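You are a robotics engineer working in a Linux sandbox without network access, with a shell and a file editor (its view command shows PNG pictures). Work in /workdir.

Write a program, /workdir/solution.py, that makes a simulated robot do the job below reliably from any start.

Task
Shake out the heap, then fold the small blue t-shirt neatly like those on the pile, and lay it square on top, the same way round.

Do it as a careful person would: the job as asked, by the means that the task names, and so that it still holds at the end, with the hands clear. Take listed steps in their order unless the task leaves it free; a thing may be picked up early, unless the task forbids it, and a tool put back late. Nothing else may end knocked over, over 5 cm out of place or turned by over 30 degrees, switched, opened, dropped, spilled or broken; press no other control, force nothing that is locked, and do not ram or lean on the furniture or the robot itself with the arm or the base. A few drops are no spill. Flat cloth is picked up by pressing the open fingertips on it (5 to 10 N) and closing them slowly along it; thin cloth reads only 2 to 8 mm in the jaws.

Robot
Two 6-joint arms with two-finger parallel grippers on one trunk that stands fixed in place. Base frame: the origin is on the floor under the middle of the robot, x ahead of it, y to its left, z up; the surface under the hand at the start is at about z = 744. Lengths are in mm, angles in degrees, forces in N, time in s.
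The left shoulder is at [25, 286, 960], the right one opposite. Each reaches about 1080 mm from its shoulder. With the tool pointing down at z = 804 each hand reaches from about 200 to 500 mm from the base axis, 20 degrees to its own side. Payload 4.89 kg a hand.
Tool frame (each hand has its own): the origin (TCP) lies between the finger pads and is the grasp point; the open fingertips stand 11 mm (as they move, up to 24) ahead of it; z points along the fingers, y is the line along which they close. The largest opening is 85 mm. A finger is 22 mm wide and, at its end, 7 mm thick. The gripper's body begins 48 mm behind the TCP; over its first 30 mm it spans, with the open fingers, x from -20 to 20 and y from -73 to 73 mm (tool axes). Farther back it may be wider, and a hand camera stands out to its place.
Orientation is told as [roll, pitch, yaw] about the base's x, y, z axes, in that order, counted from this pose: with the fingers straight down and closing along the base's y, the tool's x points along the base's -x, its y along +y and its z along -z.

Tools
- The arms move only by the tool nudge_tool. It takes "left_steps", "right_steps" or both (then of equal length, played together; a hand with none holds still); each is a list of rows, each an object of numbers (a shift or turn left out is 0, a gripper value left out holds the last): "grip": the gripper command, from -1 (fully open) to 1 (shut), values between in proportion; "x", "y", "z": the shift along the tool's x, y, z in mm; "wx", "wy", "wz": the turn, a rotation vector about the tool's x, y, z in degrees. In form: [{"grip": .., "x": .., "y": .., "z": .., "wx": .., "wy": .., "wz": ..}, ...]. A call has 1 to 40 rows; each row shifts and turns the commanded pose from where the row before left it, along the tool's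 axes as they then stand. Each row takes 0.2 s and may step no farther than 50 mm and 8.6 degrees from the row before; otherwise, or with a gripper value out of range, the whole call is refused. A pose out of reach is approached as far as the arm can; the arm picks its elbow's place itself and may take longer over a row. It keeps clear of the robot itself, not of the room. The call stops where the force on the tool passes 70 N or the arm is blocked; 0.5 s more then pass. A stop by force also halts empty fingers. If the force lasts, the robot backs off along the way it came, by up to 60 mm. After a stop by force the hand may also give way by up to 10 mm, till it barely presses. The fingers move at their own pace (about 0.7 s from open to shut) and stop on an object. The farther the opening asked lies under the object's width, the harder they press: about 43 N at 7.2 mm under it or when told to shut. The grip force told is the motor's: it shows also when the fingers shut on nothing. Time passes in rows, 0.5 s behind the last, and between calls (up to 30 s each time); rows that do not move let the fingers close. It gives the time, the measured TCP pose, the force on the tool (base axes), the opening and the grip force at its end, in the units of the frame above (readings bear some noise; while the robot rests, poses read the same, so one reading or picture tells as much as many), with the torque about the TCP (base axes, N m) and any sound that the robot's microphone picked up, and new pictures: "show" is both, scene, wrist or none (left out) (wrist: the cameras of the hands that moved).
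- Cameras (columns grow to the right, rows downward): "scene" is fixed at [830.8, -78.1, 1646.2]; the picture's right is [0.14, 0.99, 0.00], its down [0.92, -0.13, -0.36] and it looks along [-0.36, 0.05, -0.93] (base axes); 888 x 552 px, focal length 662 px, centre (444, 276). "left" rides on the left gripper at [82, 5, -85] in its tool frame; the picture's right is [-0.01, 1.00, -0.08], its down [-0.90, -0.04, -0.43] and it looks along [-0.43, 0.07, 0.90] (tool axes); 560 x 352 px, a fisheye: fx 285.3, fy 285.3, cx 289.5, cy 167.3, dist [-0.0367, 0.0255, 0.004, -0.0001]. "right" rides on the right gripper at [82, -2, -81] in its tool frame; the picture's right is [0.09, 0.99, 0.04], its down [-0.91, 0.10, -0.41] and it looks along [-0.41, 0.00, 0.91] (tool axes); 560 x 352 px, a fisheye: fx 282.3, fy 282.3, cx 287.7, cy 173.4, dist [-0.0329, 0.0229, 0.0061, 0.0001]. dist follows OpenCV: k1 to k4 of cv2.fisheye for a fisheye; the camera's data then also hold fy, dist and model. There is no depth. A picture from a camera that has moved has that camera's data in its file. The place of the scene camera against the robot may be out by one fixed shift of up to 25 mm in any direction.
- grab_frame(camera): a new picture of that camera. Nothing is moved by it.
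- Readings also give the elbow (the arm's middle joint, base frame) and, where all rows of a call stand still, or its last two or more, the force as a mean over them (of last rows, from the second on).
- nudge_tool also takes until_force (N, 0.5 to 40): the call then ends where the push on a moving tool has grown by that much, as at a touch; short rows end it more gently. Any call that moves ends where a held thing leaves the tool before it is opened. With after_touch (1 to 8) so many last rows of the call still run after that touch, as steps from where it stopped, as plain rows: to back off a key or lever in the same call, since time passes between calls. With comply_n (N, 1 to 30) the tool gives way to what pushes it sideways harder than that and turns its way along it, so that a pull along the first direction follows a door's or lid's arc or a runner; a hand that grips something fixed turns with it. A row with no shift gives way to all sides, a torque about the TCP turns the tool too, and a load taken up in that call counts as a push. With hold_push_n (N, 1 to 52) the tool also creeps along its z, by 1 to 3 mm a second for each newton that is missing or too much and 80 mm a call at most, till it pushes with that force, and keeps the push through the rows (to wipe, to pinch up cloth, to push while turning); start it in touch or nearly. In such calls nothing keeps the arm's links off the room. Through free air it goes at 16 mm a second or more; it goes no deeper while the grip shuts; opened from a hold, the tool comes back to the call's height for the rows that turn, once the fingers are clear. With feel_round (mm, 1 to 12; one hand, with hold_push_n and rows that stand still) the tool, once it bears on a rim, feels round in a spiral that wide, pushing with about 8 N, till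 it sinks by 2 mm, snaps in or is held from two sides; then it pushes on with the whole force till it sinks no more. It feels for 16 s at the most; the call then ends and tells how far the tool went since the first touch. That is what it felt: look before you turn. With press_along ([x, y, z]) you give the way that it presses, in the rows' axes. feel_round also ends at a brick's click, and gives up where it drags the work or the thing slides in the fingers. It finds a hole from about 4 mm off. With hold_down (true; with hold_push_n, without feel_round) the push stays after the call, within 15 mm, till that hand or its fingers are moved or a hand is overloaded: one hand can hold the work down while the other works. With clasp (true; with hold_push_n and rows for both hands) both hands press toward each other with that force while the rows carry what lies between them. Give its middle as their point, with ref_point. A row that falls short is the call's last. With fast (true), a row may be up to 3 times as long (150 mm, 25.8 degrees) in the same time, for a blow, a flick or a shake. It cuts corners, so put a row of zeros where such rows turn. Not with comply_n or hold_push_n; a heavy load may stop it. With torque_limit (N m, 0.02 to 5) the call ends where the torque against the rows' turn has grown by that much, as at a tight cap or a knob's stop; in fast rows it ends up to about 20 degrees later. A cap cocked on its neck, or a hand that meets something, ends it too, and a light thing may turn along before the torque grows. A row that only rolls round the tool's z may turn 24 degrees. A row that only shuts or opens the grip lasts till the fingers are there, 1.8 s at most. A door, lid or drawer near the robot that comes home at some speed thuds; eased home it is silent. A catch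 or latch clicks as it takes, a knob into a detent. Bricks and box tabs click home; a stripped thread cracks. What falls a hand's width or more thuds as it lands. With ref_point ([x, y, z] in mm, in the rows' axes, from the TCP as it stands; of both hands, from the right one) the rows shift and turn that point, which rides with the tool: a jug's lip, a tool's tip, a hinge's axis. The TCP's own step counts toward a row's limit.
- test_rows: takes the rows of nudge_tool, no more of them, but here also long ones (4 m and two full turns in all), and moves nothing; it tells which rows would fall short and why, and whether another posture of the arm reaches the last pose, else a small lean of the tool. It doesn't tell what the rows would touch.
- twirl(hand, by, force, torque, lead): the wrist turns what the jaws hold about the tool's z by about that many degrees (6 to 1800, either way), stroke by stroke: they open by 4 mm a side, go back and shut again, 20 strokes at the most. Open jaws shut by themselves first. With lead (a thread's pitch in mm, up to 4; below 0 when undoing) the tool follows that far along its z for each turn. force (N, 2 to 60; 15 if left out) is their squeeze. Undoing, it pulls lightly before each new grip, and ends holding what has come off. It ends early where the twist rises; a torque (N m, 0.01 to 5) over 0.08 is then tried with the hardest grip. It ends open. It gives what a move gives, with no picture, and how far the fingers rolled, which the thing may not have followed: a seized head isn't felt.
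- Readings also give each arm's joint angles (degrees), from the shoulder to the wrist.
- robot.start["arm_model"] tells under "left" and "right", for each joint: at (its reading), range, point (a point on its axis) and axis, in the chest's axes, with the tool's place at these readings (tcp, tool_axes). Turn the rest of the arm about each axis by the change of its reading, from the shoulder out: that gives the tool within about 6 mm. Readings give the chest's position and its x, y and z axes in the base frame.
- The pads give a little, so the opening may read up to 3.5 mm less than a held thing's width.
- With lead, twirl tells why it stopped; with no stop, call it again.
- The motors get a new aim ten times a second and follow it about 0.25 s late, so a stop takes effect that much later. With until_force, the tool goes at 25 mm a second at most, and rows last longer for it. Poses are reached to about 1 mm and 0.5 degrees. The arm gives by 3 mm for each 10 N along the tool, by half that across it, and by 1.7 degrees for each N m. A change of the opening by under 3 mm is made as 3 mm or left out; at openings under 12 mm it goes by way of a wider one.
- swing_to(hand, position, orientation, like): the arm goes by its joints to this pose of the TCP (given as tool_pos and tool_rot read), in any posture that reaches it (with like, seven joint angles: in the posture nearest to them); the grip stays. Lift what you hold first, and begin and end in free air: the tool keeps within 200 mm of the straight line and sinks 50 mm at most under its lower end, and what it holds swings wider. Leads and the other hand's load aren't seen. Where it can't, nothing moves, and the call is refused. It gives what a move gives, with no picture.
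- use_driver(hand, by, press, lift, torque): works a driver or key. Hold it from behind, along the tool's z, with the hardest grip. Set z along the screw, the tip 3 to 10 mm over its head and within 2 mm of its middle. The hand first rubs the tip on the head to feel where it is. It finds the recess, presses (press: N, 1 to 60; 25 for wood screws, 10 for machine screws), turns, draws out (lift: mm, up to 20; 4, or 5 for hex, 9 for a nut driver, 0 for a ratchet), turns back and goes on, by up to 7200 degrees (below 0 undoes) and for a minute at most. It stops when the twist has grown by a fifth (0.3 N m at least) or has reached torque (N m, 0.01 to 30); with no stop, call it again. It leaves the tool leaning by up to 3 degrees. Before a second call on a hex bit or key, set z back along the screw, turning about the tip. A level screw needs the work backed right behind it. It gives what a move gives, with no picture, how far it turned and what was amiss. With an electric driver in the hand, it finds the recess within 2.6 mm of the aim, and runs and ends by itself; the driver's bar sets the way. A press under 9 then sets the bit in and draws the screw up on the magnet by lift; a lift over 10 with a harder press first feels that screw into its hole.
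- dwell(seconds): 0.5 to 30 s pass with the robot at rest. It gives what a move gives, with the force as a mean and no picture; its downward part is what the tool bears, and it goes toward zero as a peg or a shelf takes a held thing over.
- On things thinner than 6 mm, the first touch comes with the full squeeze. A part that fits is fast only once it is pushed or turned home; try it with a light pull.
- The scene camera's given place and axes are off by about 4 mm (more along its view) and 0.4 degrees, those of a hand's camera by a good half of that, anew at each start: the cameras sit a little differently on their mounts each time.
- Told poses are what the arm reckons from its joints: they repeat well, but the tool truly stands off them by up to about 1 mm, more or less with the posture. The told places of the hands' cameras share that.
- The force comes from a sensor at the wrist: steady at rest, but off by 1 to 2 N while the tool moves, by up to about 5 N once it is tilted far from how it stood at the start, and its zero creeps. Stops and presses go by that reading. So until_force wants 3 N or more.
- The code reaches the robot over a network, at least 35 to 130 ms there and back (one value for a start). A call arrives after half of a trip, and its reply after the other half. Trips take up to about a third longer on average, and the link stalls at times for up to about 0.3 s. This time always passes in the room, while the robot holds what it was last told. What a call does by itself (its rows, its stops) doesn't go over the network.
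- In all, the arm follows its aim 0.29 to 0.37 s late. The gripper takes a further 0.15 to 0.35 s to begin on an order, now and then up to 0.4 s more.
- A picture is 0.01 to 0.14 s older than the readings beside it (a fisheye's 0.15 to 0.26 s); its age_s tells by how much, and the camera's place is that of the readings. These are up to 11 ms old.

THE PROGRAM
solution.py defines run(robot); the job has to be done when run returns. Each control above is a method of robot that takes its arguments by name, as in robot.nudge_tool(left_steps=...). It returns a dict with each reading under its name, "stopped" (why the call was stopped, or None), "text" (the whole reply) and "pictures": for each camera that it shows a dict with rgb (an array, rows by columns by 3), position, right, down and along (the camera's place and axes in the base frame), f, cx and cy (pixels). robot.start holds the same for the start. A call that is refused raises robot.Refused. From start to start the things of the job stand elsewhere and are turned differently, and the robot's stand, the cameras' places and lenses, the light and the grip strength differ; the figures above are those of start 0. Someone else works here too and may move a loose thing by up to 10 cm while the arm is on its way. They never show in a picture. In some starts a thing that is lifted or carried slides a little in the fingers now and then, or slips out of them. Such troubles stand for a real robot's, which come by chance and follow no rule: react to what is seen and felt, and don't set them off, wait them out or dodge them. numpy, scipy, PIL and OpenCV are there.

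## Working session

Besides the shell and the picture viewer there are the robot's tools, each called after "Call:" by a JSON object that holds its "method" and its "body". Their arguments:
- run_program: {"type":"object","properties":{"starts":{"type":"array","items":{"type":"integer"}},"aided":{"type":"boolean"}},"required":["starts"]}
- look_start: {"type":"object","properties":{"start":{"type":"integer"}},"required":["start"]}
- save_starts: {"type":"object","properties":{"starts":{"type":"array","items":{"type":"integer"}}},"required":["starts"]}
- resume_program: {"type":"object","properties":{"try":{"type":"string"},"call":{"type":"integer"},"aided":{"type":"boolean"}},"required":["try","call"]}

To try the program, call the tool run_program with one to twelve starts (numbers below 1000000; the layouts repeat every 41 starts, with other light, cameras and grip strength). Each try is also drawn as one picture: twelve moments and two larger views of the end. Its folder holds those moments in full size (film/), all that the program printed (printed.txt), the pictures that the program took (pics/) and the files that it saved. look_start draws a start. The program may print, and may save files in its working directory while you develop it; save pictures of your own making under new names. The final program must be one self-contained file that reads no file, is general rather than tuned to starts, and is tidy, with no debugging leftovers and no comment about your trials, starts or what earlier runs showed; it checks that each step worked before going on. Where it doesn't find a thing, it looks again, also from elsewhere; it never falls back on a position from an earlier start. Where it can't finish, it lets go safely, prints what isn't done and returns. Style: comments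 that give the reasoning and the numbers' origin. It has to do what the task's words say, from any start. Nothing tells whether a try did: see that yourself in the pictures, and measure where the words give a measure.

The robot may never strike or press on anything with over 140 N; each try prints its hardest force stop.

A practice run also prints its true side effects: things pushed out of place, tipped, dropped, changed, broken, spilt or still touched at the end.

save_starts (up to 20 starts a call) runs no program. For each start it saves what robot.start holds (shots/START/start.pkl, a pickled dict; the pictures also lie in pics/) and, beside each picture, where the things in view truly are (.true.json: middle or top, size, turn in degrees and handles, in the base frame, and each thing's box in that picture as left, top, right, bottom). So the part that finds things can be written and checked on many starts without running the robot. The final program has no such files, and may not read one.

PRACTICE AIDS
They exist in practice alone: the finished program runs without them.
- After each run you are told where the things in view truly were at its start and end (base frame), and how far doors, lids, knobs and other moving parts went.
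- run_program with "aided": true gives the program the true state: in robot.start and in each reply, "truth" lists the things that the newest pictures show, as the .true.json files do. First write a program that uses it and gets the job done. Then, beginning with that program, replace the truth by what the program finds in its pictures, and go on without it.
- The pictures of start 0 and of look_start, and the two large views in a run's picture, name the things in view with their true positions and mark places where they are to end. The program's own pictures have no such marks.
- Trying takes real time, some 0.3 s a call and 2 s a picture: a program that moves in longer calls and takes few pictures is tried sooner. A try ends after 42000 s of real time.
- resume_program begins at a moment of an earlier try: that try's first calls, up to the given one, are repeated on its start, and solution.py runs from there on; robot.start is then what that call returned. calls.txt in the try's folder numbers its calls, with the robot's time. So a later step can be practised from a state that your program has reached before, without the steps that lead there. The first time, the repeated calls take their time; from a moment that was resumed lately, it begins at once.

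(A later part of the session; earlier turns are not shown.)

```bash
cd /workdir; ls; ls src dev; wc -l src/*; cat src/a_geo.py src/b_arm.py src/c_body.py
```

```text
dev
pics
runs
shots
solution.py
src
src_ctx4
start0
dev:
acts.sh
chk.sh
close.py
dbg.py
dry.sh
e1.py
e10.py
e2.py
e3.py
e4.py
e5.py
e6.py
e7.py
e8.py
e9.py
ed.py
fake.py
fin.py
geo.py
hangs.py
hems.py
keys.py
kin.py
layouts.pkl
lib.py
mk.sh
mkstate.py
mont.py
mot.py
pin.py
prof.py
res.py
seq.py
src_ctx3
stages.py
state.py
t1.py
t10.py
t11.py
t12.py
t13.py
t14.py
t15.py
t16.py
t17.py
t18.py
t19.py
t2.py
t20.py
t21.py
t22.py
t3.py
t4.py
t5.py
t6.py
t7.py
t8.py
t9.py
v1.py
vis.py
why.py

src:
a_geo.py
b_arm.py
c_body.py
d_room.py
e_view.py
f_shirt.py
g_hands.py
h_look.py
i_lay.py
j_spread.py
k_fold.py
   93 src/a_geo.py
  146 src/b_arm.py
  141 src/c_body.py
   38 src/d_room.py
   94 src/e_view.py
   99 src/f_shirt.py
  115 src/g_hands.py
  100 src/h_look.py
  118 src/i_lay.py
  156 src/j_spread.py
  170 src/k_fold.py
 1270 total
import collections
import contextlib
import itertools

import cv2
import numpy as np
from scipy import ndimage as ndi
from scipy.spatial import cKDTree
from scipy.spatial.transform import Rotation

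HANDS = ("left", "right")
LEFT, RIGHT = 0, 1
DOWN = np.diag([-1.0, 1.0, -1.0])  # tool axes at roll = pitch = yaw = 0
UP = np.array([0.0, 0.0, 1.0])


class Trouble(Exception):
    """A step did not work; the caller looks again and decides anew."""


class OutOfReach(Trouble):
    """No way was found for the arms, and nothing has moved."""


# ---------------------------------------------------------------- geometry

def norm(v):
    return np.linalg.norm(v, axis=-1)


def dot(a, b):
    return np.einsum("...i,...i->...", a, b)


def unit(v):
    v = np.asarray(v, float)
    return v / np.maximum(norm(v), 1e-9)[..., None]


def heading(v):
    return float(np.degrees(np.arctan2(v[1], v[0])))


def toward(degrees):
    return np.array([np.cos(np.radians(degrees)), np.sin(np.radians(degrees))])


def wrap(degrees):
    return (degrees + 180.0) % 360.0 - 180.0


def turned(points, degrees):
    """Points (2D or 3D) turned about the vertical through the origin."""
    c, s = toward(degrees)
    out = np.array(points, float)
    out[..., :2] = out[..., :2] @ np.array([[c, s], [-s, c]])
    return out


class Frame:
    """A place and a heading on the table."""

    def __init__(self, origin, angle):
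        self.origin, self.angle = np.asarray(origin, float), angle

    def place(self, points):
        return self.origin + turned(points, self.angle)

    def local(self, points):
        return turned(points - self.origin, -self.angle)


def project(cam, points):
    """Pixels of base-frame points; what lies behind the lens lands far outside."""
    d = np.asarray(points, float) - cam["position"]
    x, y, z = (d @ np.asarray(cam[k]) for k in ("right", "down", "along"))
    r = np.maximum(np.hypot(x, y), 1e-9)
    angle = np.arctan2(r, z)
    if cam.get("model") == "fisheye":
        bent = angle * np.polyval([*cam["dist"][::-1], 1.0], angle ** 2)
    else:
        bent = np.tan(np.minimum(angle, 1.45))
    scale = np.where(angle < 1.45, bent, 50.0) / r
    return np.stack([cam["cx"] + cam["f"] * x * scale,
                     cam["cy"] + cam.get("fy", cam["f"]) * y * scale], -1)


def sample(image, pixels):
    """Image values at a 2D array of pixels, zero outside the picture."""
    pixels = pixels.astype(np.float32)
    return cv2.remap(image, pixels[..., 0], pixels[..., 1], cv2.INTER_LINEAR)


# ---------------------------------------------------------------- the arms
# A hand's pose is six numbers: the place of the shut fingertips, the lean of the
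# fingers toward x and y (degrees), and the spin about the vertical.

TIP = 24.0  # shut fingertips ahead of the TCP
# Link sizes from robot.start["arm_model"]; the left arm mirrors the right one.
ARM_BASE = np.array([60.0, -420.0, 960.0])
UPPER_ARM, FOREARM, SHOULDER_OUT, WRIST_OUT, WRIST, HAND = 425.0, 392.0, 138.0, 134.0, 100.0, 242.3
# Capsules: foot, shoulder, upper arm, elbow, forearm, two wrist housings, gripper,
# knuckles, fingers, camera. They touch about where test_rows says that the links meet.
LINK_RADII = np.array([65.0, 62, 50, 62, 42, 44, 44, 44, 24, 14, 26])


def tool_axes(pose):
    flat = np.reshape(pose, (-1, 6))
    lean = Rotation.from_rotvec(flat[:, [4, 3, 5]] * [1, -1, 0], degrees=True)
    spin = Rotation.from_rotvec(flat[:, 5:] * UP, degrees=True)
    return ((lean * spin).as_matrix() @ DOWN).reshape(np.shape(pose)[:-1] + (3, 3))


def pose_of(tcp, axes, spin_near):
    z = axes[:, 2]
    lean = unit(z[:2]) * np.degrees(np.arccos(np.clip(-z[2], -1, 1)))
    rest = DOWN @ tool_axes([0, 0, 0, *lean, 0]).T @ axes @ DOWN
    return np.array([*(tcp + TIP * z), *lean, spin_near + wrap(heading(rest[:, 0]) - spin_near)])


def posture(hand, poses):
    """Inverse kinematics, elbow up. Gives the capsules' ends (n, 11, 2, 3) and the
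    room left to each limit of the arm (mm or degrees, negative when past it)."""
    mirror = np.array([1.0, 1.0 if hand == RIGHT else -1.0, 1.0])
    x, y, z = np.moveaxis(tool_axes(poses), -1, 0) * mirror
    tcp = poses[:, :3] * mirror - TIP * z
    head = tcp - HAND * z
    out = head - ARM_BASE
    radius = norm(out[:, :2])
    pan = np.arctan2(out[:, 1], out[:, 0]) - np.arcsin(np.minimum(WRIST_OUT / radius, 1))
    ahead = np.stack([np.cos(pan), np.sin(pan), 0 * pan], -1)
    side = np.cross(UP, ahead)
    link = unit(np.cross(z, side))
    wrist2 = head - WRIST * link
    wrist1 = wrist2 - WRIST_OUT * side
    far, high = dot(wrist1 - ARM_BASE, ahead), wrist1[:, 2] - ARM_BASE[2]
    reach = np.hypot(far, high)
    bend = np.arccos(np.clip((reach ** 2 - UPPER_ARM ** 2 - FOREARM ** 2)
                             / (2 * UPPER_ARM * FOREARM), -1, 1))
    lift = np.arctan2(far, high) - np.arctan2(FOREARM * np.sin(bend),
                                              UPPER_ARM + FOREARM * np.cos(bend))
    base = ARM_BASE + 0 * tcp
    elbow = base + UPPER_ARM * (np.sin(lift)[:, None] * ahead + np.cos(lift)[:, None] * UP)
    pitch = np.degrees(lift + bend + np.arctan2(link[:, 2], dot(link, ahead)))
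    swing = np.degrees(np.arcsin(dot(z, side)))
    about = np.degrees(pan) - mirror[1] * poses[:, 5]
    roll = about + wrap(np.degrees(np.arctan2(dot(np.cross(x, link), z), -dot(link, x))) - about)
    ends = np.array([
        (base - 150 * UP, base), (base, base + 180 * side),
        (base + SHOULDER_OUT * side, elbow + SHOULDER_OUT * side), (elbow + 180 * side, elbow),
        (elbow, wrist1), (wrist1 - 12 * side, wrist2), (wrist2 - 20 * link, head),
        (head - 20 * z, tcp - 110 * z), (tcp - 60 * z - 45 * y, tcp - 60 * z + 45 * y),
        (tcp - 50 * z, tcp + 10 * z), (tcp - 95 * z - 45 * x, tcp - 92 * z + 84 * x)])
    room = np.stack([806 - reach, reach - 215, radius - 230, pitch + 55, 260 - pitch,
                     65 - abs(swing), 168 - abs(roll), np.degrees(lift) + 40], -1)
    return np.moveaxis(ends, 2, 0) * mirror, room


def gaps(ends_a, radii_a, ends_b, radii_b):
    """For each capsule of a, its distance to the nearest capsule of b."""
    a, b = ends_a[..., :, None, :, :], ends_b[..., None, :, :, :]
    u, v = a[..., 1, :] - a[..., 0, :], b[..., 1, :] - b[..., 0, :]
    w = a[..., 0, :] - b[..., 0, :]
    uu, uv, vv, uw, vw = dot(u, u), dot(u, v), dot(v, v), dot(u, w), dot(v, w)
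    s = np.clip((uv * vw - vv * uw) / (uu * vv - uv ** 2 + 1e-6), 0, 1)
    t = np.clip((uv * s + vw) / vv, 0, 1)
    s = np.clip((uv * t - uw) / uu, 0, 1)
    return (norm(w + s[..., None] * u - t[..., None] * v) - radii_b).min(-1) - radii_a


class Planner:
    """Bends a two-handed path until both arms keep clear of each other and the room."""

    FIXED = 1e3  # weight of a number that must stay as given

    def __init__(self, table):
        self.table = table
        self.airer = None

    def shortfall(self, path):
        """By how much each margin is missed at each of the (n, 2, 6) poses."""
        arms = [posture(hand, path[:, hand]) for hand in (LEFT, RIGHT)]
        apart = gaps(arms[LEFT][0][:, 1:], LINK_RADII[1:], arms[RIGHT][0][:, 3:], LINK_RADII[3:])
        room = [apart - np.where(LINK_RADII[1:] >= 50, 55, 35)]
        for ends, limits in arms:
            over = (ends[..., 2].min(-1) - LINK_RADII - self.table)[:, [5, 7, 8, 10]]
            room += [limits, over - [70, 45, 12, 35],
                     gaps(ends[:, 6:], LINK_RADII[6:], ends[:, :3], LINK_RADII[:3]) - 40]
            if self.airer:
                points = np.linspace(ends[:, 3:, 0], ends[:, 3:, 1], 9) - [*self.airer.origin, self.table]
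                room.append(airer_distance(turned(points, -self.airer.angle)).min(0) - LINK_RADII[3:] - 50)
        return np.maximum(-np.concatenate(room, -1), 0)

    def worst(self, path):
        """The largest shortfall along a path, between its poses too."""
        return self.shortfall(np.linspace(path[:-1], path[1:], 6).reshape(-1, 2, 6)).max()

    def refine(self, path, wish, weight, level=None, evenness=1.0):
        """Damped least squares on the distance from the wish, on unevenness and on missed
        margins. level is {pose number: hands whose jaws must slant as wished}.
        Gives the path, its cost and its largest shortfall."""
        n = len(path)
        free = (weight < self.FIXED).ravel()
        steps = np.diff(np.eye(n), axis=0)
        stiff = np.kron(steps.T @ steps, np.diag(np.tile([0.04, 0.04, 0.04, 0.3, 0.3, 0.2], 2) ** 2))
        stiff = evenness ** 2 * stiff + np.diag(np.where(free, weight.ravel(), 0) ** 2)
        levelled, slant = np.zeros((n, 2)), tool_axes(wish)[..., 2, 1]
        for index, hands in (level or {}).items():
            levelled[index, hands] = 100.0

        def faults(paths):
            short = self.shortfall(paths.reshape(-1, 2, 6)).reshape(paths.shape[:-2] + (-1,))
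            return np.concatenate([short, levelled * (tool_axes(paths)[..., 2, 1] - slant)], -1)

        def cost(x, fault):
            return (fault ** 2).sum() + (x - wish).ravel() @ stiff @ (x - wish).ravel()

        fault, damping = faults(path), 0.03
        now = cost(path, fault)
        for _ in range(40 if free.any() else 0):
            slope = (faults(path + 0.05 * np.eye(12).reshape(12, 1, 2, 6)) - fault) / 0.05
            hessian = stiff.copy()
            for i in range(n):
                hessian[12 * i:12 * i + 12, 12 * i:12 * i + 12] += slope[:, i] @ slope[:, i].T
            gradient = dot(slope, fault).T.ravel() + stiff @ (path - wish).ravel()
            hessian, step, gain = hessian[np.ix_(free, free)], np.zeros(12 * n), 0.0
            while gain <= 0 and damping < 1e3:
                step[free] = np.linalg.solve(hessian + damping * np.eye(free.sum()), -gradient[free])
                trial = path + step.reshape(path.shape) * min(1, 25 / (abs(step).max() + 1e-9))
                trial_fault = faults(trial)
                gain = now - cost(trial, trial_fault)
                damping *= 0.3 if gain > 0 else 5
            if gain > 0:
                path, fault, now = trial, trial_fault, now - gain
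            if gain <= 0.002 * now:
                break
        return path, now, abs(fault).max()


# ---------------------------------------------------------------- moving

ROW_TIME = 0.2
FULL_OPEN = 85.0
PARKED = np.array([150.0, -60.0, 1080.0, 0.0, 0.0, 60.0])  # right hand, over the robot's own bench


class Body:
    """The two arms: plans paths, plays them as rows and keeps the commanded poses."""

    def __init__(self, robot, table):
        self.robot = robot
        self.reply = robot.start
        self.planner = Planner(table)
        self.aim = np.zeros((2, 6))
        self.aim = self.measured()

    def reading(self, name):
        return np.array([self.reply[f"{hand}_{name}"] for hand in HANDS], float)

    def measured(self):
        axes = Rotation.from_euler("xyz", self.reading("tool_rot"), degrees=True).as_matrix() @ DOWN
        return np.array([pose_of(*hand) for hand in zip(self.reading("tool_pos"), axes, self.aim[:, 5])])

    def off_aim(self):
        return norm((self.measured() - self.aim)[:, :3]).max()

    def picture(self, camera):
        return self.robot.grab_frame(camera=camera)["pictures"][camera]

    def send(self, rows, **options):
        try:
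            self.reply = self.robot.nudge_tool(**{f"{HANDS[h]}_steps": r for h, r in rows.items()}, **options)
        except self.robot.Refused as refusal:
            raise Trouble(f"a move was refused ({refusal})") from refusal

    def play(self, path, speed=225.0, opening=None, **options):
        """Goes through the (n, 2, 6) poses at that speed (mm/s); opening is {hand: mm}."""
        opening = opening or {}
        path = np.concatenate([self.aim[None], path])
        hands = [h for h in (LEFT, RIGHT) if h in opening or np.ptp(path[:, h], axis=0).max() > 0.01]
        if not hands:
            return
        shifts, turns = self.steps(path)
        if not options.get("fast"):
            rows = np.maximum(norm(shifts) / (speed * ROW_TIME), norm(turns) / 7.8).max(1) + 1e-6
            clock = np.concatenate([[0], np.cumsum(rows)])
            ticks = np.linspace(0, clock[-1], int(np.ceil(clock[-1])) + 1)
            path = np.apply_along_axis(lambda values: np.interp(ticks, clock, values), 0, path)
            shifts, turns = self.steps(path)
        rows = {h: as_rows(shifts[:, h], turns[:, h]) for h in hands}
        for hand, width in opening.items():
            rows[hand][0].update(grip_row(width))
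        for first in range(0, len(shifts), 40):
            self.send({h: r[first:first + 40] for h, r in rows.items()}, **options)
            self.aim = path[min(first + 40, len(shifts))].copy()
            # A hand that runs out of a quick move reads up to 10 mm behind its aim.
            if not self.reply["stopped"] and self.off_aim() > 12:
                self.reply = self.robot.dwell(seconds=0.5)
            if self.reply["stopped"] or self.off_aim() > 20:
                self.aim = self.measured()
                if "changed by as much" in (self.reply["stopped"] or ""):  # the touch that was asked for
                    return
                raise Trouble(self.reply["stopped"] or "a hand fell short of its aim")

    @staticmethod
    def steps(path):
        """Shifts and turns from pose to pose, in the tool's axes."""
        axes = tool_axes(path)
        back = axes[:-1].swapaxes(-1, -2)
        shifts = (back @ np.diff(path[..., :3] - TIP * axes[..., 2], axis=0)[..., None])[..., 0]
        turns = Rotation.from_matrix((back @ axes[1:]).reshape(-1, 3, 3)).as_rotvec(degrees=True)
        return shifts, turns.reshape(shifts.shape)

    def in_reach(self, path):
        """Whether the robot itself agrees that it can follow the poses from where it is."""
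        picks = np.unique(np.linspace(0, len(path) - 1, 40).round().astype(int))
        shifts, turns = self.steps(np.concatenate([self.aim[None], path[picks]]))
        rows = {f"{hand}_steps": as_rows(shifts[:, h], turns[:, h]) for h, hand in enumerate(HANDS)}
        return "fall short" not in self.robot.test_rows(**rows)["text"]

    def settle(self, seconds=0.5):
        """Rests in free air, where the hands stand at their aims."""
        self.reply = self.robot.dwell(seconds=seconds)
        self.aim = self.measured()

    def shifted(self, hands, shift):
        poses = self.aim.copy()
        poses[hands, :3] += shift
        return poses

    def leg(self, start, goal, give_way=0.0):
        """A bowed way between two pairs of poses; the right hand keeps aside by up to give_way mm."""
        count = int(max(norm((goal - start)[:, :3]).max() / 40, abs(goal - start)[:, 3:].max() / 15)) + 4
        shares = np.linspace(0, 1, count)[:, None, None]
        wish = start + (goal - start) * shares
        bulge = np.sin(np.pi * shares[:, 0]) ** 0.5
        wish[:, :, 2] += bulge * np.minimum([60 + give_way / 2, 60], 0.5 * norm((goal - start)[:, :2]) + give_way)
        wish[:, RIGHT, :2] += give_way * bulge * unit(PARKED[:2] - wish[:, RIGHT, :2])
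        weight = np.tile([0.01, 0.01, 0.1, 0.01, 0.01, 0.01], (count, 2, 1))
        weight[[0, -1]] = Planner.FIXED
        if not give_way:
            weight[:, abs(goal - start).max(1) < 0.01] = Planner.FIXED
        return self.planner.refine(wish, wish, weight)[0]

    def route(self, start, goal):
        """A clear way for both hands, at once or else one after the other; None if there is none."""
        allowed = max(10, 2 + self.planner.shortfall(np.array([start, goal])).max())
        left_first, right_first = np.array([[goal[LEFT], start[RIGHT]], [start[LEFT], goal[RIGHT]]])
        for stops, give_way in (([], 0), ([left_first], 0), ([right_first], 0), ([], 150), ([], 300)):
            stops = [start, *stops, goal]
            path = np.vstack([self.leg(a, b, give_way) for a, b in zip(stops, stops[1:])])
            if self.planner.worst(path) <= allowed:
                return path
        return None

    def travel(self, goal, opening=None):
        path = self.route(self.aim, np.array(goal))
        if path is None:
            raise Trouble("no clear way for the arms")
        self.play(path[1:], opening=opening)

    def aim_camera(self, eye, lean, spin=0.0):
        """Brings the left camera to the place eye, the right hand out of its view."""
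        pose = np.array([0, 0, 0, *lean, spin], float)
        pose[:3] = eye - tool_axes(pose) @ [80, 0, -83 - TIP]  # the camera's place on the hand
        wish = np.array([[pose, PARKED]])
        weight = np.array([[[0.05, 0.05, 0.02, 0.2, 0.2, 0.2], [Planner.FIXED] * 6]])
        self.travel(self.planner.refine(wish, wish, weight)[0][0], opening={LEFT: FULL_OPEN})
        self.settle()  # pictures are up to 0.26 s older than their poses
        return self.picture("left")


def as_rows(shifts, turns):
    return [dict(zip(("x", "y", "z", "wx", "wy", "wz"), row)) for row in np.hstack([shifts, turns]).tolist()]


def grip_row(width):
    return {"grip": float(1 - 2 * width / FULL_OPEN)}
```

```bash
cd /workdir; cat src/d_room.py src/e_view.py
```

```text
# ---------------------------------------------------------------- the airer

# Its bars about the crossing of the side that faces the table (z from the table top),
# triangulated from pictures: two slanted poles, two top rails, two middle rails.
AIRER = np.array([[[0, 0, -22], [-211, 0, 553]], [[0, 0, -22], [211, 0, 553]],
                  [[-211, 0, 553], [-211, -600, 553]], [[211, 0, 553], [211, -600, 553]],
                  [[-128, 0, 318], [-128, -600, 318]], [[128, 0, 318], [128, -600, 318]]], float)


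def airer_distance(points):
    """From the wedge that the bars enclose, in the airer's own frame; negative inside."""
    x, y, z = np.moveaxis(points, -1, 0)
    beyond = np.stack([y, z - 553, 0.939 * abs(x) - 0.344 * (z + 22)], -1)
    return norm(np.maximum(beyond, 0)) + np.minimum(beyond.max(-1), 0)


def find_airer(cams, table):
    """Places the airer's bars where all pictures show thin white lines."""
    lines = []
    for cam in cams:
        pale = cv2.GaussianBlur(cam["rgb"].min(-1).astype(np.float32), (0, 0), 1.0)
        lines.append(np.minimum(cv2.morphologyEx(pale, cv2.MORPH_TOPHAT, np.ones((21, 21))), 70))
    shares = np.linspace(0.05, 1, 16)[:, None]
    marks = np.concatenate([a + (b - a) * shares * (1 if i < 2 else 0.2)  # washing hides the rails
                            for i, (a, b) in enumerate(AIRER[:4])])
    best = np.array([650.0, -170.0, 0.0])
    for span, step, blur in ((200, 10, 4.0), (16, 4, 1.5)):
        shifts = np.arange(-span, span + 1.0, step)
        places = np.array([(best[0] + x, best[1] + y, table) for x in shifts for y in shifts])
        images = [cv2.GaussianBlur(line, (0, 0), blur) for line in lines]
        yaws = best[2] + np.linspace(-1, 1, 9) * (2 + span / 20)
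        scores = np.array([sum(sample(image, project(cam, places[:, None] + turned(marks, yaw))).mean(1)
                               for image, cam in zip(images, cams)) for yaw in yaws])
        i, j = np.unravel_index(scores.argmax(), scores.shape)
        best = np.array([*places[j, :2], yaws[i]])
    return Frame(best[:2], best[2])


# ---------------------------------------------------------------- the table from above

CELL = 2.0  # mm a cell of the top view
CORNER = np.array([150.0, -300.0])  # base-frame place of its first cell
CELLS = (480, 680)


def to_cell(points):
    return (np.asarray(points)[..., :2] - CORNER) / CELL


def blueness(rgb):
    """Above zero on blue and teal cloth, below on wood, whatever the brightness."""
    r, g, b = np.moveaxis(cv2.GaussianBlur(rgb.astype(np.float32), (0, 0), 0.7), -1, 0)
    return (b - r) / (r + g + b + 30)


class TopView:
    """Pictures laid onto a level plane, less what the arms hide."""

    def __init__(self, shots, height):
        self.points = np.moveaxis(np.indices(CELLS), 0, -1) * CELL + CORNER
        plane = np.dstack([self.points, np.full(CELLS, height)])
        best = np.zeros(CELLS, np.float32)
        self.rgb = np.zeros(CELLS + (3,), np.uint8)
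        for cam, poses in shots:
            pixels = project(cam, plane)
            quality = sample(self.clear_part(cam, poses), pixels)
            self.rgb[quality > best] = sample(cam["rgb"], pixels)[quality > best]
            best = np.maximum(best, quality)
        self.seen = best > 2
        self.blue = blueness(self.rgb)
        self.wood = np.median(self.blue[self.seen & (self.blue < 0.03)])

    @staticmethod
    def clear_part(cam, poses):
        """For each pixel, its distance from the picture's rim and from the arms."""
        clear = np.zeros(cam["rgb"].shape[:2], np.uint8)
        clear[1:-1, 1:-1] = 1
        balls = []
        for hand in (LEFT, RIGHT):
            ends, axes = posture(hand, poses[hand][None])[0][0], tool_axes(poses[hand])
            links = list(zip(ends, LINK_RADII))
            if norm(cam["position"] - poses[hand, :3]) < 200:  # its own hand: only the open fingers show
                links = links[:7] + [(poses[hand, :3] + np.array(ends) * [1, side, 1] @ axes.T, radius)
                                     for side in (-1, 1) for ends, radius in
                                     (([[0, 47, -20], [0, 50, -55]], 15), ([[0, 72, -60], [0, 30, -68]], 19))]
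            balls += [(centre, radius) for (a, b), radius in links for centre in np.linspace(a, b, 12)]
        for centre, radius in balls:
            size = 1.1 * cam["f"] * np.arcsin(min(1, radius / norm(centre - cam["position"])))
            cv2.circle(clear, tuple(map(int, project(cam, centre))), int(size), 0, -1)
        return cv2.distanceTransform(clear, cv2.DIST_L2, 3)

    def cloths(self, without=None):
        """Masks of the blue things, with their prints filled in; without are points round one to leave out."""
        sure = self.seen & (self.blue > 0.06)
        if sure.sum() < 500:
            return []
        mask = self.seen & (self.blue > max(0.0, (self.wood + np.median(self.blue[sure])) / 2))
        if without is not None:
            hull = cv2.convexHull(to_cell(without)[:, ::-1].round().astype(np.int32))
            mask = cv2.fillConvexPoly(mask.astype(np.uint8), hull, 0) > 0
        labels, count = ndi.label(ndi.binary_fill_holes(ndi.binary_opening(mask)))
        return [labels == i + 1 for i in range(count) if (sure & (labels == i + 1)).sum() * CELL ** 2 > 6000]


def parted(mask):
    """Things that touch, cut apart where they are joined by less than 90 mm."""
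    cores, count = ndi.label(ndi.distance_transform_edt(mask) * CELL > 45)
    owner = cores[tuple(ndi.distance_transform_edt(cores == 0, return_distances=False, return_indices=True))]
    return [mask & (owner == i + 1) for i in range(count)] or [mask]


def with_print(mask):
    """A print that runs over a folded edge leaves a deep bay in the mask, which is filled here."""
    hull = cv2.fillConvexPoly(np.zeros(CELLS, np.uint8), cv2.convexHull(np.argwhere(mask)[:, ::-1]), 1) > 0
    bays = ndi.binary_opening(hull & ~mask)
    return ndi.binary_fill_holes(mask | ndi.binary_propagation(bays & (ndi.distance_transform_edt(hull) * CELL > 45), mask=bays))


def outline(mask):
    """A mask's rim as base-frame points 2 mm apart, anticlockwise from above."""
    rim = max(cv2.findContours(mask.astype(np.uint8), cv2.RETR_EXTERNAL, cv2.CHAIN_APPROX_NONE)[0], key=len)
    rim = ndi.gaussian_filter1d(rim[:, 0, ::-1] * CELL + CORNER, 1.0, axis=0, mode="wrap")
    return resampled(rim if cv2.contourArea(rim.astype(np.float32), True) > 0 else rim[::-1], 2.0)


def resampled(loop, spacing):
    loop = np.vstack([loop, loop[:1]])
    run = np.concatenate([[0], np.cumsum(norm(np.diff(loop, axis=0)))])
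    at = np.linspace(0, run[-1], int(run[-1] / spacing), endpoint=False)
    return np.stack([np.interp(at, run, loop[:, k]) for k in (0, 1)], -1)
```

```bash
cd /workdir; cat src/f_shirt.py src/g_hands.py
```

```text
# ---------------------------------------------------------------- the shirt

def stroke(corners):
    """A stretch of outline as complex points 2 mm apart."""
    corners = np.array(corners, float) @ [1, 1j]
    run = np.concatenate([[0], np.cumsum(abs(np.diff(corners)))])
    return np.interp(np.linspace(0, run[-1], int(run[-1] / 2) + 1), run, corners)


def both_sides(half):
    return [(along, -aside) for along, aside in half[:0:-1]] + half


# The cut of the shirt, measured on pictures of it lying flat: first along it toward
# the collar, then to the left. Both stretches run anticlockwise, as outlines do.
LENGTH, HALF_BODY, HALF_SPAN = 430.0, 156.0, 247.0
NECKLINE = [(-14, 0), (-12, 22), (-7, 42), (0, 54), (-10, 64)]
YOKE = stroke(both_sides(NECKLINE + [(-31, 108)]))
COLLAR = stroke(both_sides(NECKLINE + [(-14, 72)]))
HEM = stroke(both_sides([(0, 0), (0, -HALF_BODY), (110, -HALF_BODY)]))


class Cloth:
    """One blue thing in a top view."""

    def __init__(self, view, mask):
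        self.points = view.points[mask]
        self.middle = self.points.mean(0)
        self.area = mask.sum() * CELL ** 2
        self.rim = outline(mask)
        self.whole = view.seen[ndi.binary_dilation(mask, iterations=2)].all()
        self.printed = view.points[ndi.binary_erosion(mask) & (view.blue < 0.25 * np.median(view.blue[mask]))]
        self.print_area = len(self.printed) * CELL ** 2

    def nearest(self, point):
        return self.rim[norm(self.rim - point).argmin()]

    def inward(self, point):
        return unit(self.points[norm(self.points - point) < 45].mean(0) - point)

    def ends(self):
        """The two points of the rim that are farthest apart."""
        apart = norm(self.rim[:, None] - self.rim)
        return self.rim[list(np.unravel_index(apart.argmax(), apart.shape))]

    def tips(self):
        """Points of the rim that stick out, the boldest first."""
        radius = norm(self.rim - self.middle)
        bold = radius - 0.6 * ndi.gaussian_filter1d(radius, 25, mode="wrap")
        peaks = np.flatnonzero(bold == ndi.maximum_filter1d(bold, 25, mode="wrap"))
        return self.rim[peaks[np.argsort(-bold[peaks])]]

    def matches(self, part):
        """Where a stretch of the cut fits the rim: (misfit in mm, frame), the best first."""
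        rim, tree, shape = self.rim @ [1, 1j], cKDTree(self.rim), part - part.mean()

        def laid_on(points):
            middle = points.mean(-1, keepdims=True)
            turn = np.exp(1j * np.angle((points - middle) @ shape.conj()))[..., None]
            return middle + turn * shape, turn

        stretches = rim[(np.arange(len(rim))[:, None] + np.arange(len(part))) % len(rim)]
        rough = abs(laid_on(stretches)[0] - stretches).mean(1)
        found = []
        for points in stretches[rough == ndi.minimum_filter1d(rough, 21, mode="wrap")]:
            for _ in range(25):
                laid, (turn,) = laid_on(points)
                misfit, closest = tree.query(np.c_[laid.real, laid.imag])
                points = rim[closest]
            origin = laid[0] - turn * part[0]
            found.append((np.sqrt(np.mean(misfit ** 2)), Frame([origin.real, origin.imag], np.angle(turn, deg=True))))
        return sorted(found, key=lambda match: match[0])


class Oblong(Frame):
    """A folded shirt: its frame lies midway between its ends and sides and heads for the collar."""

    def __init__(self, cloth, rough_angle):
        # Chords along a rectangle's four sides all point one way once their angles are taken fourfold.
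        chords = turned(np.roll(cloth.rim, -8, 0) - np.roll(cloth.rim, 8, 0), -rough_angle)
        super().__init__(cloth.middle, rough_angle + np.angle(((chords @ [1, 1j]) ** 4).sum(), deg=True) / 4)
        along, aside = self.local(cloth.rim).T
        self.length, centre = np.ptp(along), (along.min() + along.max()) / 2
        mid = abs(along - centre) < 0.32 * self.length  # the corners are rounded
        left, right = (np.polyfit(along[part] - centre, aside[part], 1)
                       for part in (mid & (aside > aside[mid].mean()), mid & (aside < aside[mid].mean())))
        self.origin = self.place([centre, (left + right)[1] / 2])
        self.angle += np.degrees(np.arctan((left + right)[0] / 2))
        self.width, self.taper = (left - right)[1], (left - right)[0] * self.length
        self.rim, self.printed = self.local(cloth.rim), self.local(cloth.printed)
        self.bulge = abs(self.rim[:, 1]).max() - self.width / 2
        self.fill = cloth.area / (self.length * self.width)

    def edge(self, inside, way):
        """Where the rim is crossed on going that way from a point inside, all in its own frame."""
        ahead, beside = turned(self.rim - inside, -heading(way)).T
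        return inside + np.median(ahead[np.argsort(abs(beside) + 1e3 * (ahead < 0))[:9]]) * np.array(way)


# ---------------------------------------------------------------- handling cloth

TABLE_GUESS = 744.0  # from the brief; the true height is felt at the start
HOVER = 70.0  # fingertips over the cloth before a pinch and after letting go
LET_GO = 26.0  # an opening that frees the cloth without shoving it
SLACK = 11.0  # a plan may use up this much of the arms' margins, about a third
BOTH = [LEFT, RIGHT]


def filled(corners, step=70.0):
    """The poses (..., 6) with more in between, at most step mm or 20 degrees apart."""
    corners = np.array(corners, float)
    poses = [corners[0]]
    for a, b in zip(corners, corners[1:]):
        count = max(norm((b - a)[..., :3]).max() / step, abs(b - a)[..., 3:].max() / 20)
        poses += list(np.linspace(a, b, int(count) + 2)[1:])
    return np.array(poses)


class Handler(Body):
    """Pinching, carrying and laying down cloth."""

    way = None  # the path of the last carry

    @property
    def table(self):
        return self.planner.table

    def feel_table(self, spot):
        """Touches bare table with the shut left fingers."""
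        self.travel([[*spot, TABLE_GUESS + 30, 0, 0, 0], PARKED], opening={LEFT: 0.0})
        self.play([self.shifted([LEFT], -60 * UP)], speed=15, until_force=5)
        if not self.reply["stopped"]:
            raise Trouble("the table was not felt")
        self.settle()
        self.planner.table = self.aim[LEFT, 2]
        self.play([self.shifted([LEFT], 30 * UP)])

    def plan_carry(self, tracks, closings, twists, slack=SLACK):
        """The best way to pinch and carry. tracks is {hand: (n, 6) wished poses}, with heights
        over the table and spins from that of the pinch, where they start; closings is {hand:
        the heading along which its jaws should close}, give or take one of twists.
        Gives (cost, path) with a hovering pose added at each end, or None."""
        hands = list(tracks)
        count = len(tracks[hands[0]]) + 2
        wish = np.tile([self.aim[LEFT], PARKED], (count, 1, 1))
        weight = np.full(wish.shape, Planner.FIXED)
        for hand, track in tracks.items():
            wish[:, hand] = track[[0, *range(count - 2), -1]] + [0, 0, self.table, 0, 0, 0]
            wish[[0, -1], hand, :3] -= HOVER * tool_axes(track[[0, -1]])[..., 2]
            weight[:, hand, 3:] = [0.04, 0.04, 0.08]  # in the air the hands may lean as they need
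            weight[[1, -2], hand, 3:] = [0.18, 0.18, 0.3]
            weight[:2, hand, 5] = Planner.FIXED
        # The search starts with the right hand leaned out as far as its reach of some 850 mm asks.
        out = wish[:, RIGHT, :2] - ARM_BASE[:2]
        leaned = np.zeros(wish.shape)
        leaned[:, RIGHT, 3:5] = unit(out) * np.clip((norm(out) - 850) / 4 + (wish[:, RIGHT, 2] - self.table) / 15, 0, 50)[:, None]
        choices = [[(spin, twist) for twist in twists for spin in wrap(closings[hand]) + twist + np.arange(-450, 451, 180)
                    if abs(spin + wish[:, hand, 5] - (15, 50)[hand]).max() < 175] for hand in hands]
        tried = []
        for choice in itertools.product(*choices):
            guess = wish.copy()
            guess[:, hands, 5] += [spin for spin, _ in choice]
            # A quick trial on four poses picks the spins worth planning in full.
            few = [1, count // 3, 2 * count // 3, count - 2]
            _, cost, short = self.planner.refine((guess + leaned)[few], guess[few], weight[few], level={0: hands}, evenness=0.3)
            extra = sum(0.1 * twist ** 2 for _, twist in choice) + 0.05 * abs(guess[0] - self.aim)[:, 5].max()
            tried.append((cost + extra + 20 * short, extra, guess))
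        plans = []
        for _, extra, guess in sorted(tried, key=lambda t: t[0])[:5]:
            path, cost, short = self.planner.refine(guess + leaned, guess, weight, level={1: hands})
            way = self.route(self.aim, path[0]) if short < slack and self.planner.worst(path) < slack + 2 else None
            if way is not None and self.in_reach(np.concatenate([way, path])):
                plans.append((cost + extra, path))
            if len(plans) == 2 or plans and plans[0][0] < 40:
                break
        return min(plans, key=lambda plan: plan[0], default=None)

    def pinch(self, path, hands, opening, height, sweep=(0, 0), push=7):
        """Goes to the first two poses of a planned carry and pinches the cloth there; from that
        height over the table the hands feel their way down. They move by sweep as they close."""
        self.way, sweep = path, np.pad(sweep, (0, 4))
        path = path[:2] - sweep
        self.travel(path[0], opening={hand: opening for hand in hands})
        near = path[1].copy()
        near[hands, 2] += height
        self.play([near], speed=150)
        sinking = hands
        while sinking:
            low = self.aim.copy()
            low[sinking, 2] = path[1, sinking, 2] - 4
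            self.play([low], speed=20, until_force=5)
            stop = self.reply["stopped"]
            sinking = [h for h in sinking if len(sinking) > 1 and stop and f"({HANDS[h]}" not in stop
                       and self.aim[h, 2] > path[1, h, 2] + 6]
        widths = np.linspace(opening, 0, int(opening / 8) + 1)[1:]
        swept = self.aim + sweep
        shifts, turns = self.steps(np.linspace(self.aim, swept, len(widths) + 1))
        self.send({h: [{**row, **grip_row(width)} for row, width in zip(as_rows(shifts[:, h], turns[:, h]), widths)]
                   + [{}] * 3 * bool(sweep.any()) for h in hands}, hold_push_n=push)
        self.aim = swept
        # The press moved the aim along the fingers: to where they are, plus 2 mm that the arm gives.
        for hand in hands:
            along = tool_axes(self.aim[hand])[:, 2]
            self.aim[hand, :3] += along * ((self.measured() - self.aim)[hand, :3] @ along + 2)
        self.check_hold(hands)

    def check_hold(self, hands):
        if self.reading("grip_width")[hands].min() < 0.8:
            raise Trouble("the cloth is not in the jaws")

    def set_jaws(self, hands, opening):
        self.send({hand: [grip_row(opening)] for hand in hands})
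```

```bash
cd /workdir; cat src/h_look.py src/i_lay.py
```

```text
# ---------------------------------------------------------------- finding things

WORK_MIDDLE = np.array([520.0, 480.0])  # free table that both hands reach


def squareness(cloth):
    return cloth.area / np.prod(cv2.minAreaRect(cloth.rim.astype(np.float32))[1])


class Looker(Handler):
    """Keeps track of the pile and of the shirt, with the left hand's camera."""

    pile = pile_top = expected = None

    def free_arms(self):
        """The right hand starts beside or over the airer: it rises and swings about its base."""
        self.play([[[560, 400, 1150, 0, 0, 0], self.aim[RIGHT]]])
        turns = np.arange(2.5, 55 - self.reply["right_joint angles"][0], 2.5)
        path = np.tile(self.aim, (len(turns) + 1, 1, 1))
        for pose, turn in zip(path[:, RIGHT], turns):
            pose[:3] = turned(pose[:3] - ARM_BASE, turn) + ARM_BASE + UP * np.interp(turn, [0, 5, 20], [0, 55, 150])
            pose[5] += turn
        path[-1, RIGHT] = PARKED
        self.play(path)

    def prepare(self):
        """Finds the table, the airer, the pile and the heap."""
        self.free_arms()
        cams = [*self.robot.start["pictures"].values(), self.aim_camera(np.array([620, 330, 1200]), (-10, -60))]
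        self.feel_table(WORK_MIDDLE)
        self.planner.airer = find_airer(cams, self.table)
        for at in ([570, 100], [680, 150], [560, 300]):
            cloths = self.things(self.shots(at, 540), 30)
            pile = max((c for c in cloths if c.print_area > 1500), key=squareness, default=None)
            heap = max((c for c in cloths if c is not pile), key=lambda c: c.area, default=None)
            if pile and heap:
                break
        else:
            raise Trouble("the pile and the heap were not both found")
        self.expected = heap.middle
        self.pile, self.pile_top = self.find_pile(pile.middle)

    def shots(self, at, height):
        """Two pictures from one eye point over a place; each shows what the fingers hide in the other."""
        eye = np.array([*at, self.table + height])
        return [(self.aim_camera(eye, (lean, 0)), self.aim.copy()) for lean in (-24, 4)]

    def things(self, shots, level):
        view = TopView(shots, self.table + level)
        return [Cloth(view, with_print(part)) for mask in view.cloths() for part in parted(mask)]

    def find_pile(self, near, rim_level=None):
        """The pile's outline and its height: that where two lines of sight to the print cross."""
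        def pile_in(shots, level):
            found = [c for c in self.things(shots, level) if c.print_area > 1500 and norm(c.middle - near) < 150]
            if not found:
                raise Trouble("no print shows on top of the pile")
            return min(found, key=lambda c: norm(c.middle - near))

        eyes, marks = [], []
        for offset in ([0, 200], [0, 0]):
            shots = self.shots(near + offset, 400)
            pile = pile_in(shots, 40)
            near = pile.middle
            eyes.append(shots[0][0]["position"] - self.table * UP)
            marks.append([*pile.printed.mean(0), 40])
        sights = np.subtract(marks, eyes)
        shares = np.linalg.lstsq(sights.T, eyes[1] - eyes[0], rcond=None)[0]
        top = (eyes[0] + shares[0] * sights[0])[2]
        pile = pile_in(shots, rim_level or top - 4)
        return Oblong(pile, heading(pile.middle - pile.printed.mean(0))), top

    def from_pile(self, points):
        return norm(np.maximum(abs(self.pile.local(points)) - [self.pile.length / 2, self.pile.width / 2], 0))

    def pile_moved(self, shots):
        """Whether the pictures show bare wood where the pile was."""
        view = TopView(shots, self.table + self.pile_top)
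        was = (abs(self.pile.local(view.points)) < [self.pile.length / 2 - 22, self.pile.width / 2 - 14]).all(-1)
        patches, _ = ndi.label(ndi.binary_opening(view.seen & (view.blue < 0.6 * view.wood), iterations=3))
        wood = (patches > 0) & (np.bincount(patches.ravel())[patches] * CELL ** 2 > 10000)  # prints are smaller
        return (was & wood).sum() * CELL ** 2 > 1000

    def find_shirt(self, level=4.0, height=440, folded=False):
        """The largest blue thing beside the pile, outlined at that level; None if there is none."""
        for nearer, higher in ((20, 0), (70, 80), (0, 140), (20, 100)):
            shots = self.shots(self.expected - [nearer, 0], height + higher)
            if self.pile_moved(shots):
                self.pile, self.pile_top = self.find_pile(self.pile.origin)
            view, eye = TopView(shots, self.table + level), shots[0][0]["position"]
            foot = self.pile.place(self.pile.rim * 1.12)  # the shirts under the top one lie a little off
            top = foot + (foot - eye[:2]) * (self.pile_top - level) / (eye[2] - self.table - self.pile_top)
            mask = max(view.cloths(without=np.vstack([foot, top])), key=np.sum, default=None)
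            shirt = None if mask is None else Cloth(view, with_print(mask) if folded else mask)
            self.expected = shirt.middle if shirt else WORK_MIDDLE
            if shirt and shirt.whole:
                break
        return shirt


# ---------------------------------------------------------------- laying with two hands

class Laying:
    """How a shirt that hangs between the hands is laid down. Distances count from where the hands
    end, toward the side where the cloth then lies. course is the hands' way as (distance, height).
    ground lists (distance, toward the left hand) points that must be on free table, later the pairs
    of points that the hands must reach afterwards; angles are the headings allowed from hand to hand."""

    def __init__(self, course, ground=(), later=(), angles=(), lean=30.0):
        self.course, self.lean, self.angles = np.array(course, float), lean, angles
        self.ground = resampled(np.array(ground, float), 50) if ground else None
        self.later = np.reshape(later, (-1, 3))


# A planned two-handed carry; at the pose numbered top the cloth hangs over the site.
Carry = collections.namedtuple("Carry", "cost path top site")


def pair_poses(middles, spans, first_angle):
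    """Both hands' poses from those of the point between them, whose spin is the pair's turn."""
    half = np.zeros(middles.shape)
    half[..., :2] = np.moveaxis(toward(first_angle + middles[..., 5]), 0, -1) * np.asarray(spans)[..., None] / 2
    return np.stack([middles + half, middles - half], -2)


SHARES = np.linspace(0, 1, 11)[:, None]


def arch(grip, goal, height, leans, top):
    """A hand's track for a fold. On its two straight slopes the lifted cloth hangs plumb,
    so that it doesn't pull at what lies. top is its greatest height as a share of its length."""
    heights = np.minimum(np.minimum(SHARES, 1 - SHARES), top) * norm(goal - grip) + height * SHARES
    return np.hstack([grip + SHARES * (goal - grip), heights, leans, 0 * SHARES])


class Layer(Looker):
    """Picks a shirt up at two points and lays it down anew."""

    def sites(self, laying, span, side):
        """Free places for a laying, the handiest first, as frames at the hands' end."""
        grid = np.array(list(itertools.product(range(310, 800, 20), range(140, 600, 20), laying.angles)), float)

        def placed(points):
            trails, lines = toward(grid[:, 2] - 90 * side).T[:, None], toward(grid[:, 2]).T[:, None]
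            return grid[:, None, :2] + points[:, :1] * trails + points[:, 1:] * lines

        ground = placed(laying.ground)  # the table's near edge runs at x = 220 to 300
        grid = grid[((ground[..., 0] > 295) & (self.from_pile(ground) > 45)).all(1)]
        middles = np.zeros((len(grid), len(laying.course), 6))
        middles[..., :2] = placed(laying.course * [1, 0])
        middles[..., 2], middles[..., 5] = laying.course[:, 1], grid[:, 2:]
        later = np.zeros((len(grid), len(laying.later), 6))
        later[..., :2], later[..., 2] = placed(laying.later), laying.later[:, 2]
        poses = np.concatenate([pair_poses(middles, span, 0.0), later.reshape(len(grid), -1, 2, 6)], 1)
        weight = np.where(poses[0, :, 0, 2] > 20, 0.3, 1)  # in the air, leaning does no harm
        poses[..., 2] += self.table
        poses[..., 5] = [-45, 90]  # the cameras away from each other
        short = norm(self.planner.shortfall(poses.reshape(-1, 2, 6))).reshape(len(grid), -1)
        ranked = grid[np.argsort(norm(weight * short) + 0.4 * abs(grid[:, 2] - np.mean(laying.angles)))]
        while len(ranked):
            yield Frame(ranked[0, :2], ranked[0, 2] - 90 * side)
            ranked = ranked[norm((ranked - ranked[0]) * [1, 1, 4]) > 50]

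    def pair_plans(self, left, right, closings, trail, laying, twists, span=None, site=None, lean=(0, 0), peel=0):
        """Ways to pinch at two points and to lay down with the cloth on the side that trail now
        points to. span is the hands' distance by then, if they are to pull the cloth taut; lean
        is that of the pinch, which then turns with the cloth. On the way to a given site the hands
        first rise, moving by peel over the cloth, so that it isn't dragged along the table."""
        angle, apart = 85 + wrap(heading(left - right) - 85), norm(left - right)
        if abs(angle - 85) > 130:  # the arms would cross
            return
        side = np.sign(trail @ toward(angle - 90))
        for frame in [site] if site else itertools.islice(self.sites(laying, span or apart, side), 6):
            swing = 85 + wrap(frame.angle + 90 * side - 85) - angle
            course = np.array([[*frame.place([d, 0]), h, 0, 0, swing] for d, h in laying.course])
            course[-1, 3:5] = laying.lean * toward(frame.angle)
            start = np.array([*(left + right) / 2, 0, 0, 0, 0])
            top = np.array([*start[:2] + peel * trail, course[0, 2], 0, 0, 0])
            lift = filled([start, top, course[0]] if site else [start, course[0]])
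            middles = np.vstack([lift, filled(course)[1:]])
            poses = pair_poses(middles, np.where(np.arange(len(middles)) < len(lift), apart, span or apart), angle)
            poses[..., 3:5] += [[turned(lean, turn)] for turn in middles[:, 5]]
            plan = self.plan_carry({h: poses[:, h] for h in BOTH}, dict(zip(BOTH, closings)), twists)
            if plan:
                yield Carry(*plan, len(lift), frame)
                if plan[0] < 300:
                    return

    def lay(self, path, hands, speed=225.0):
        """Follows the path and lets go before its last pose."""
        self.play(path[:-1], speed)
        self.check_hold(hands)
        self.set_jaws(hands, LET_GO)
        self.play(path[-1:], speed)

    def recover(self, trouble):
        """What a hand still holds is taken back the way it came, and the hands rise."""
        print(f"A step failed: {trouble}.")
        self.settle()
        widths = self.reading("grip_width")
        if ((0.8 < widths) & (widths < LET_GO - 4)).any():
            back = self.way[max(1, abs(self.way - self.aim).sum((1, 2)).argmin()):0:-1].copy()
            back[..., 2] = np.maximum(back[..., 2], self.table + 15)
            self.expected = back[-1, back[-1, :, 2] < self.table + 100, :2].mean(0)
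            with contextlib.suppress(Trouble):
                self.play(back, 150)
        self.set_jaws(BOTH, LET_GO)
        with contextlib.suppress(Trouble):
            self.play([self.shifted(self.aim[:, 2] < self.table + 130, HOVER * UP)])


def cheapest(plans):
    plan = min(plans, key=lambda plan: plan.cost, default=None)
    if plan is None:
        raise OutOfReach("the shirt is out of the two hands' reach")
    return plan
```

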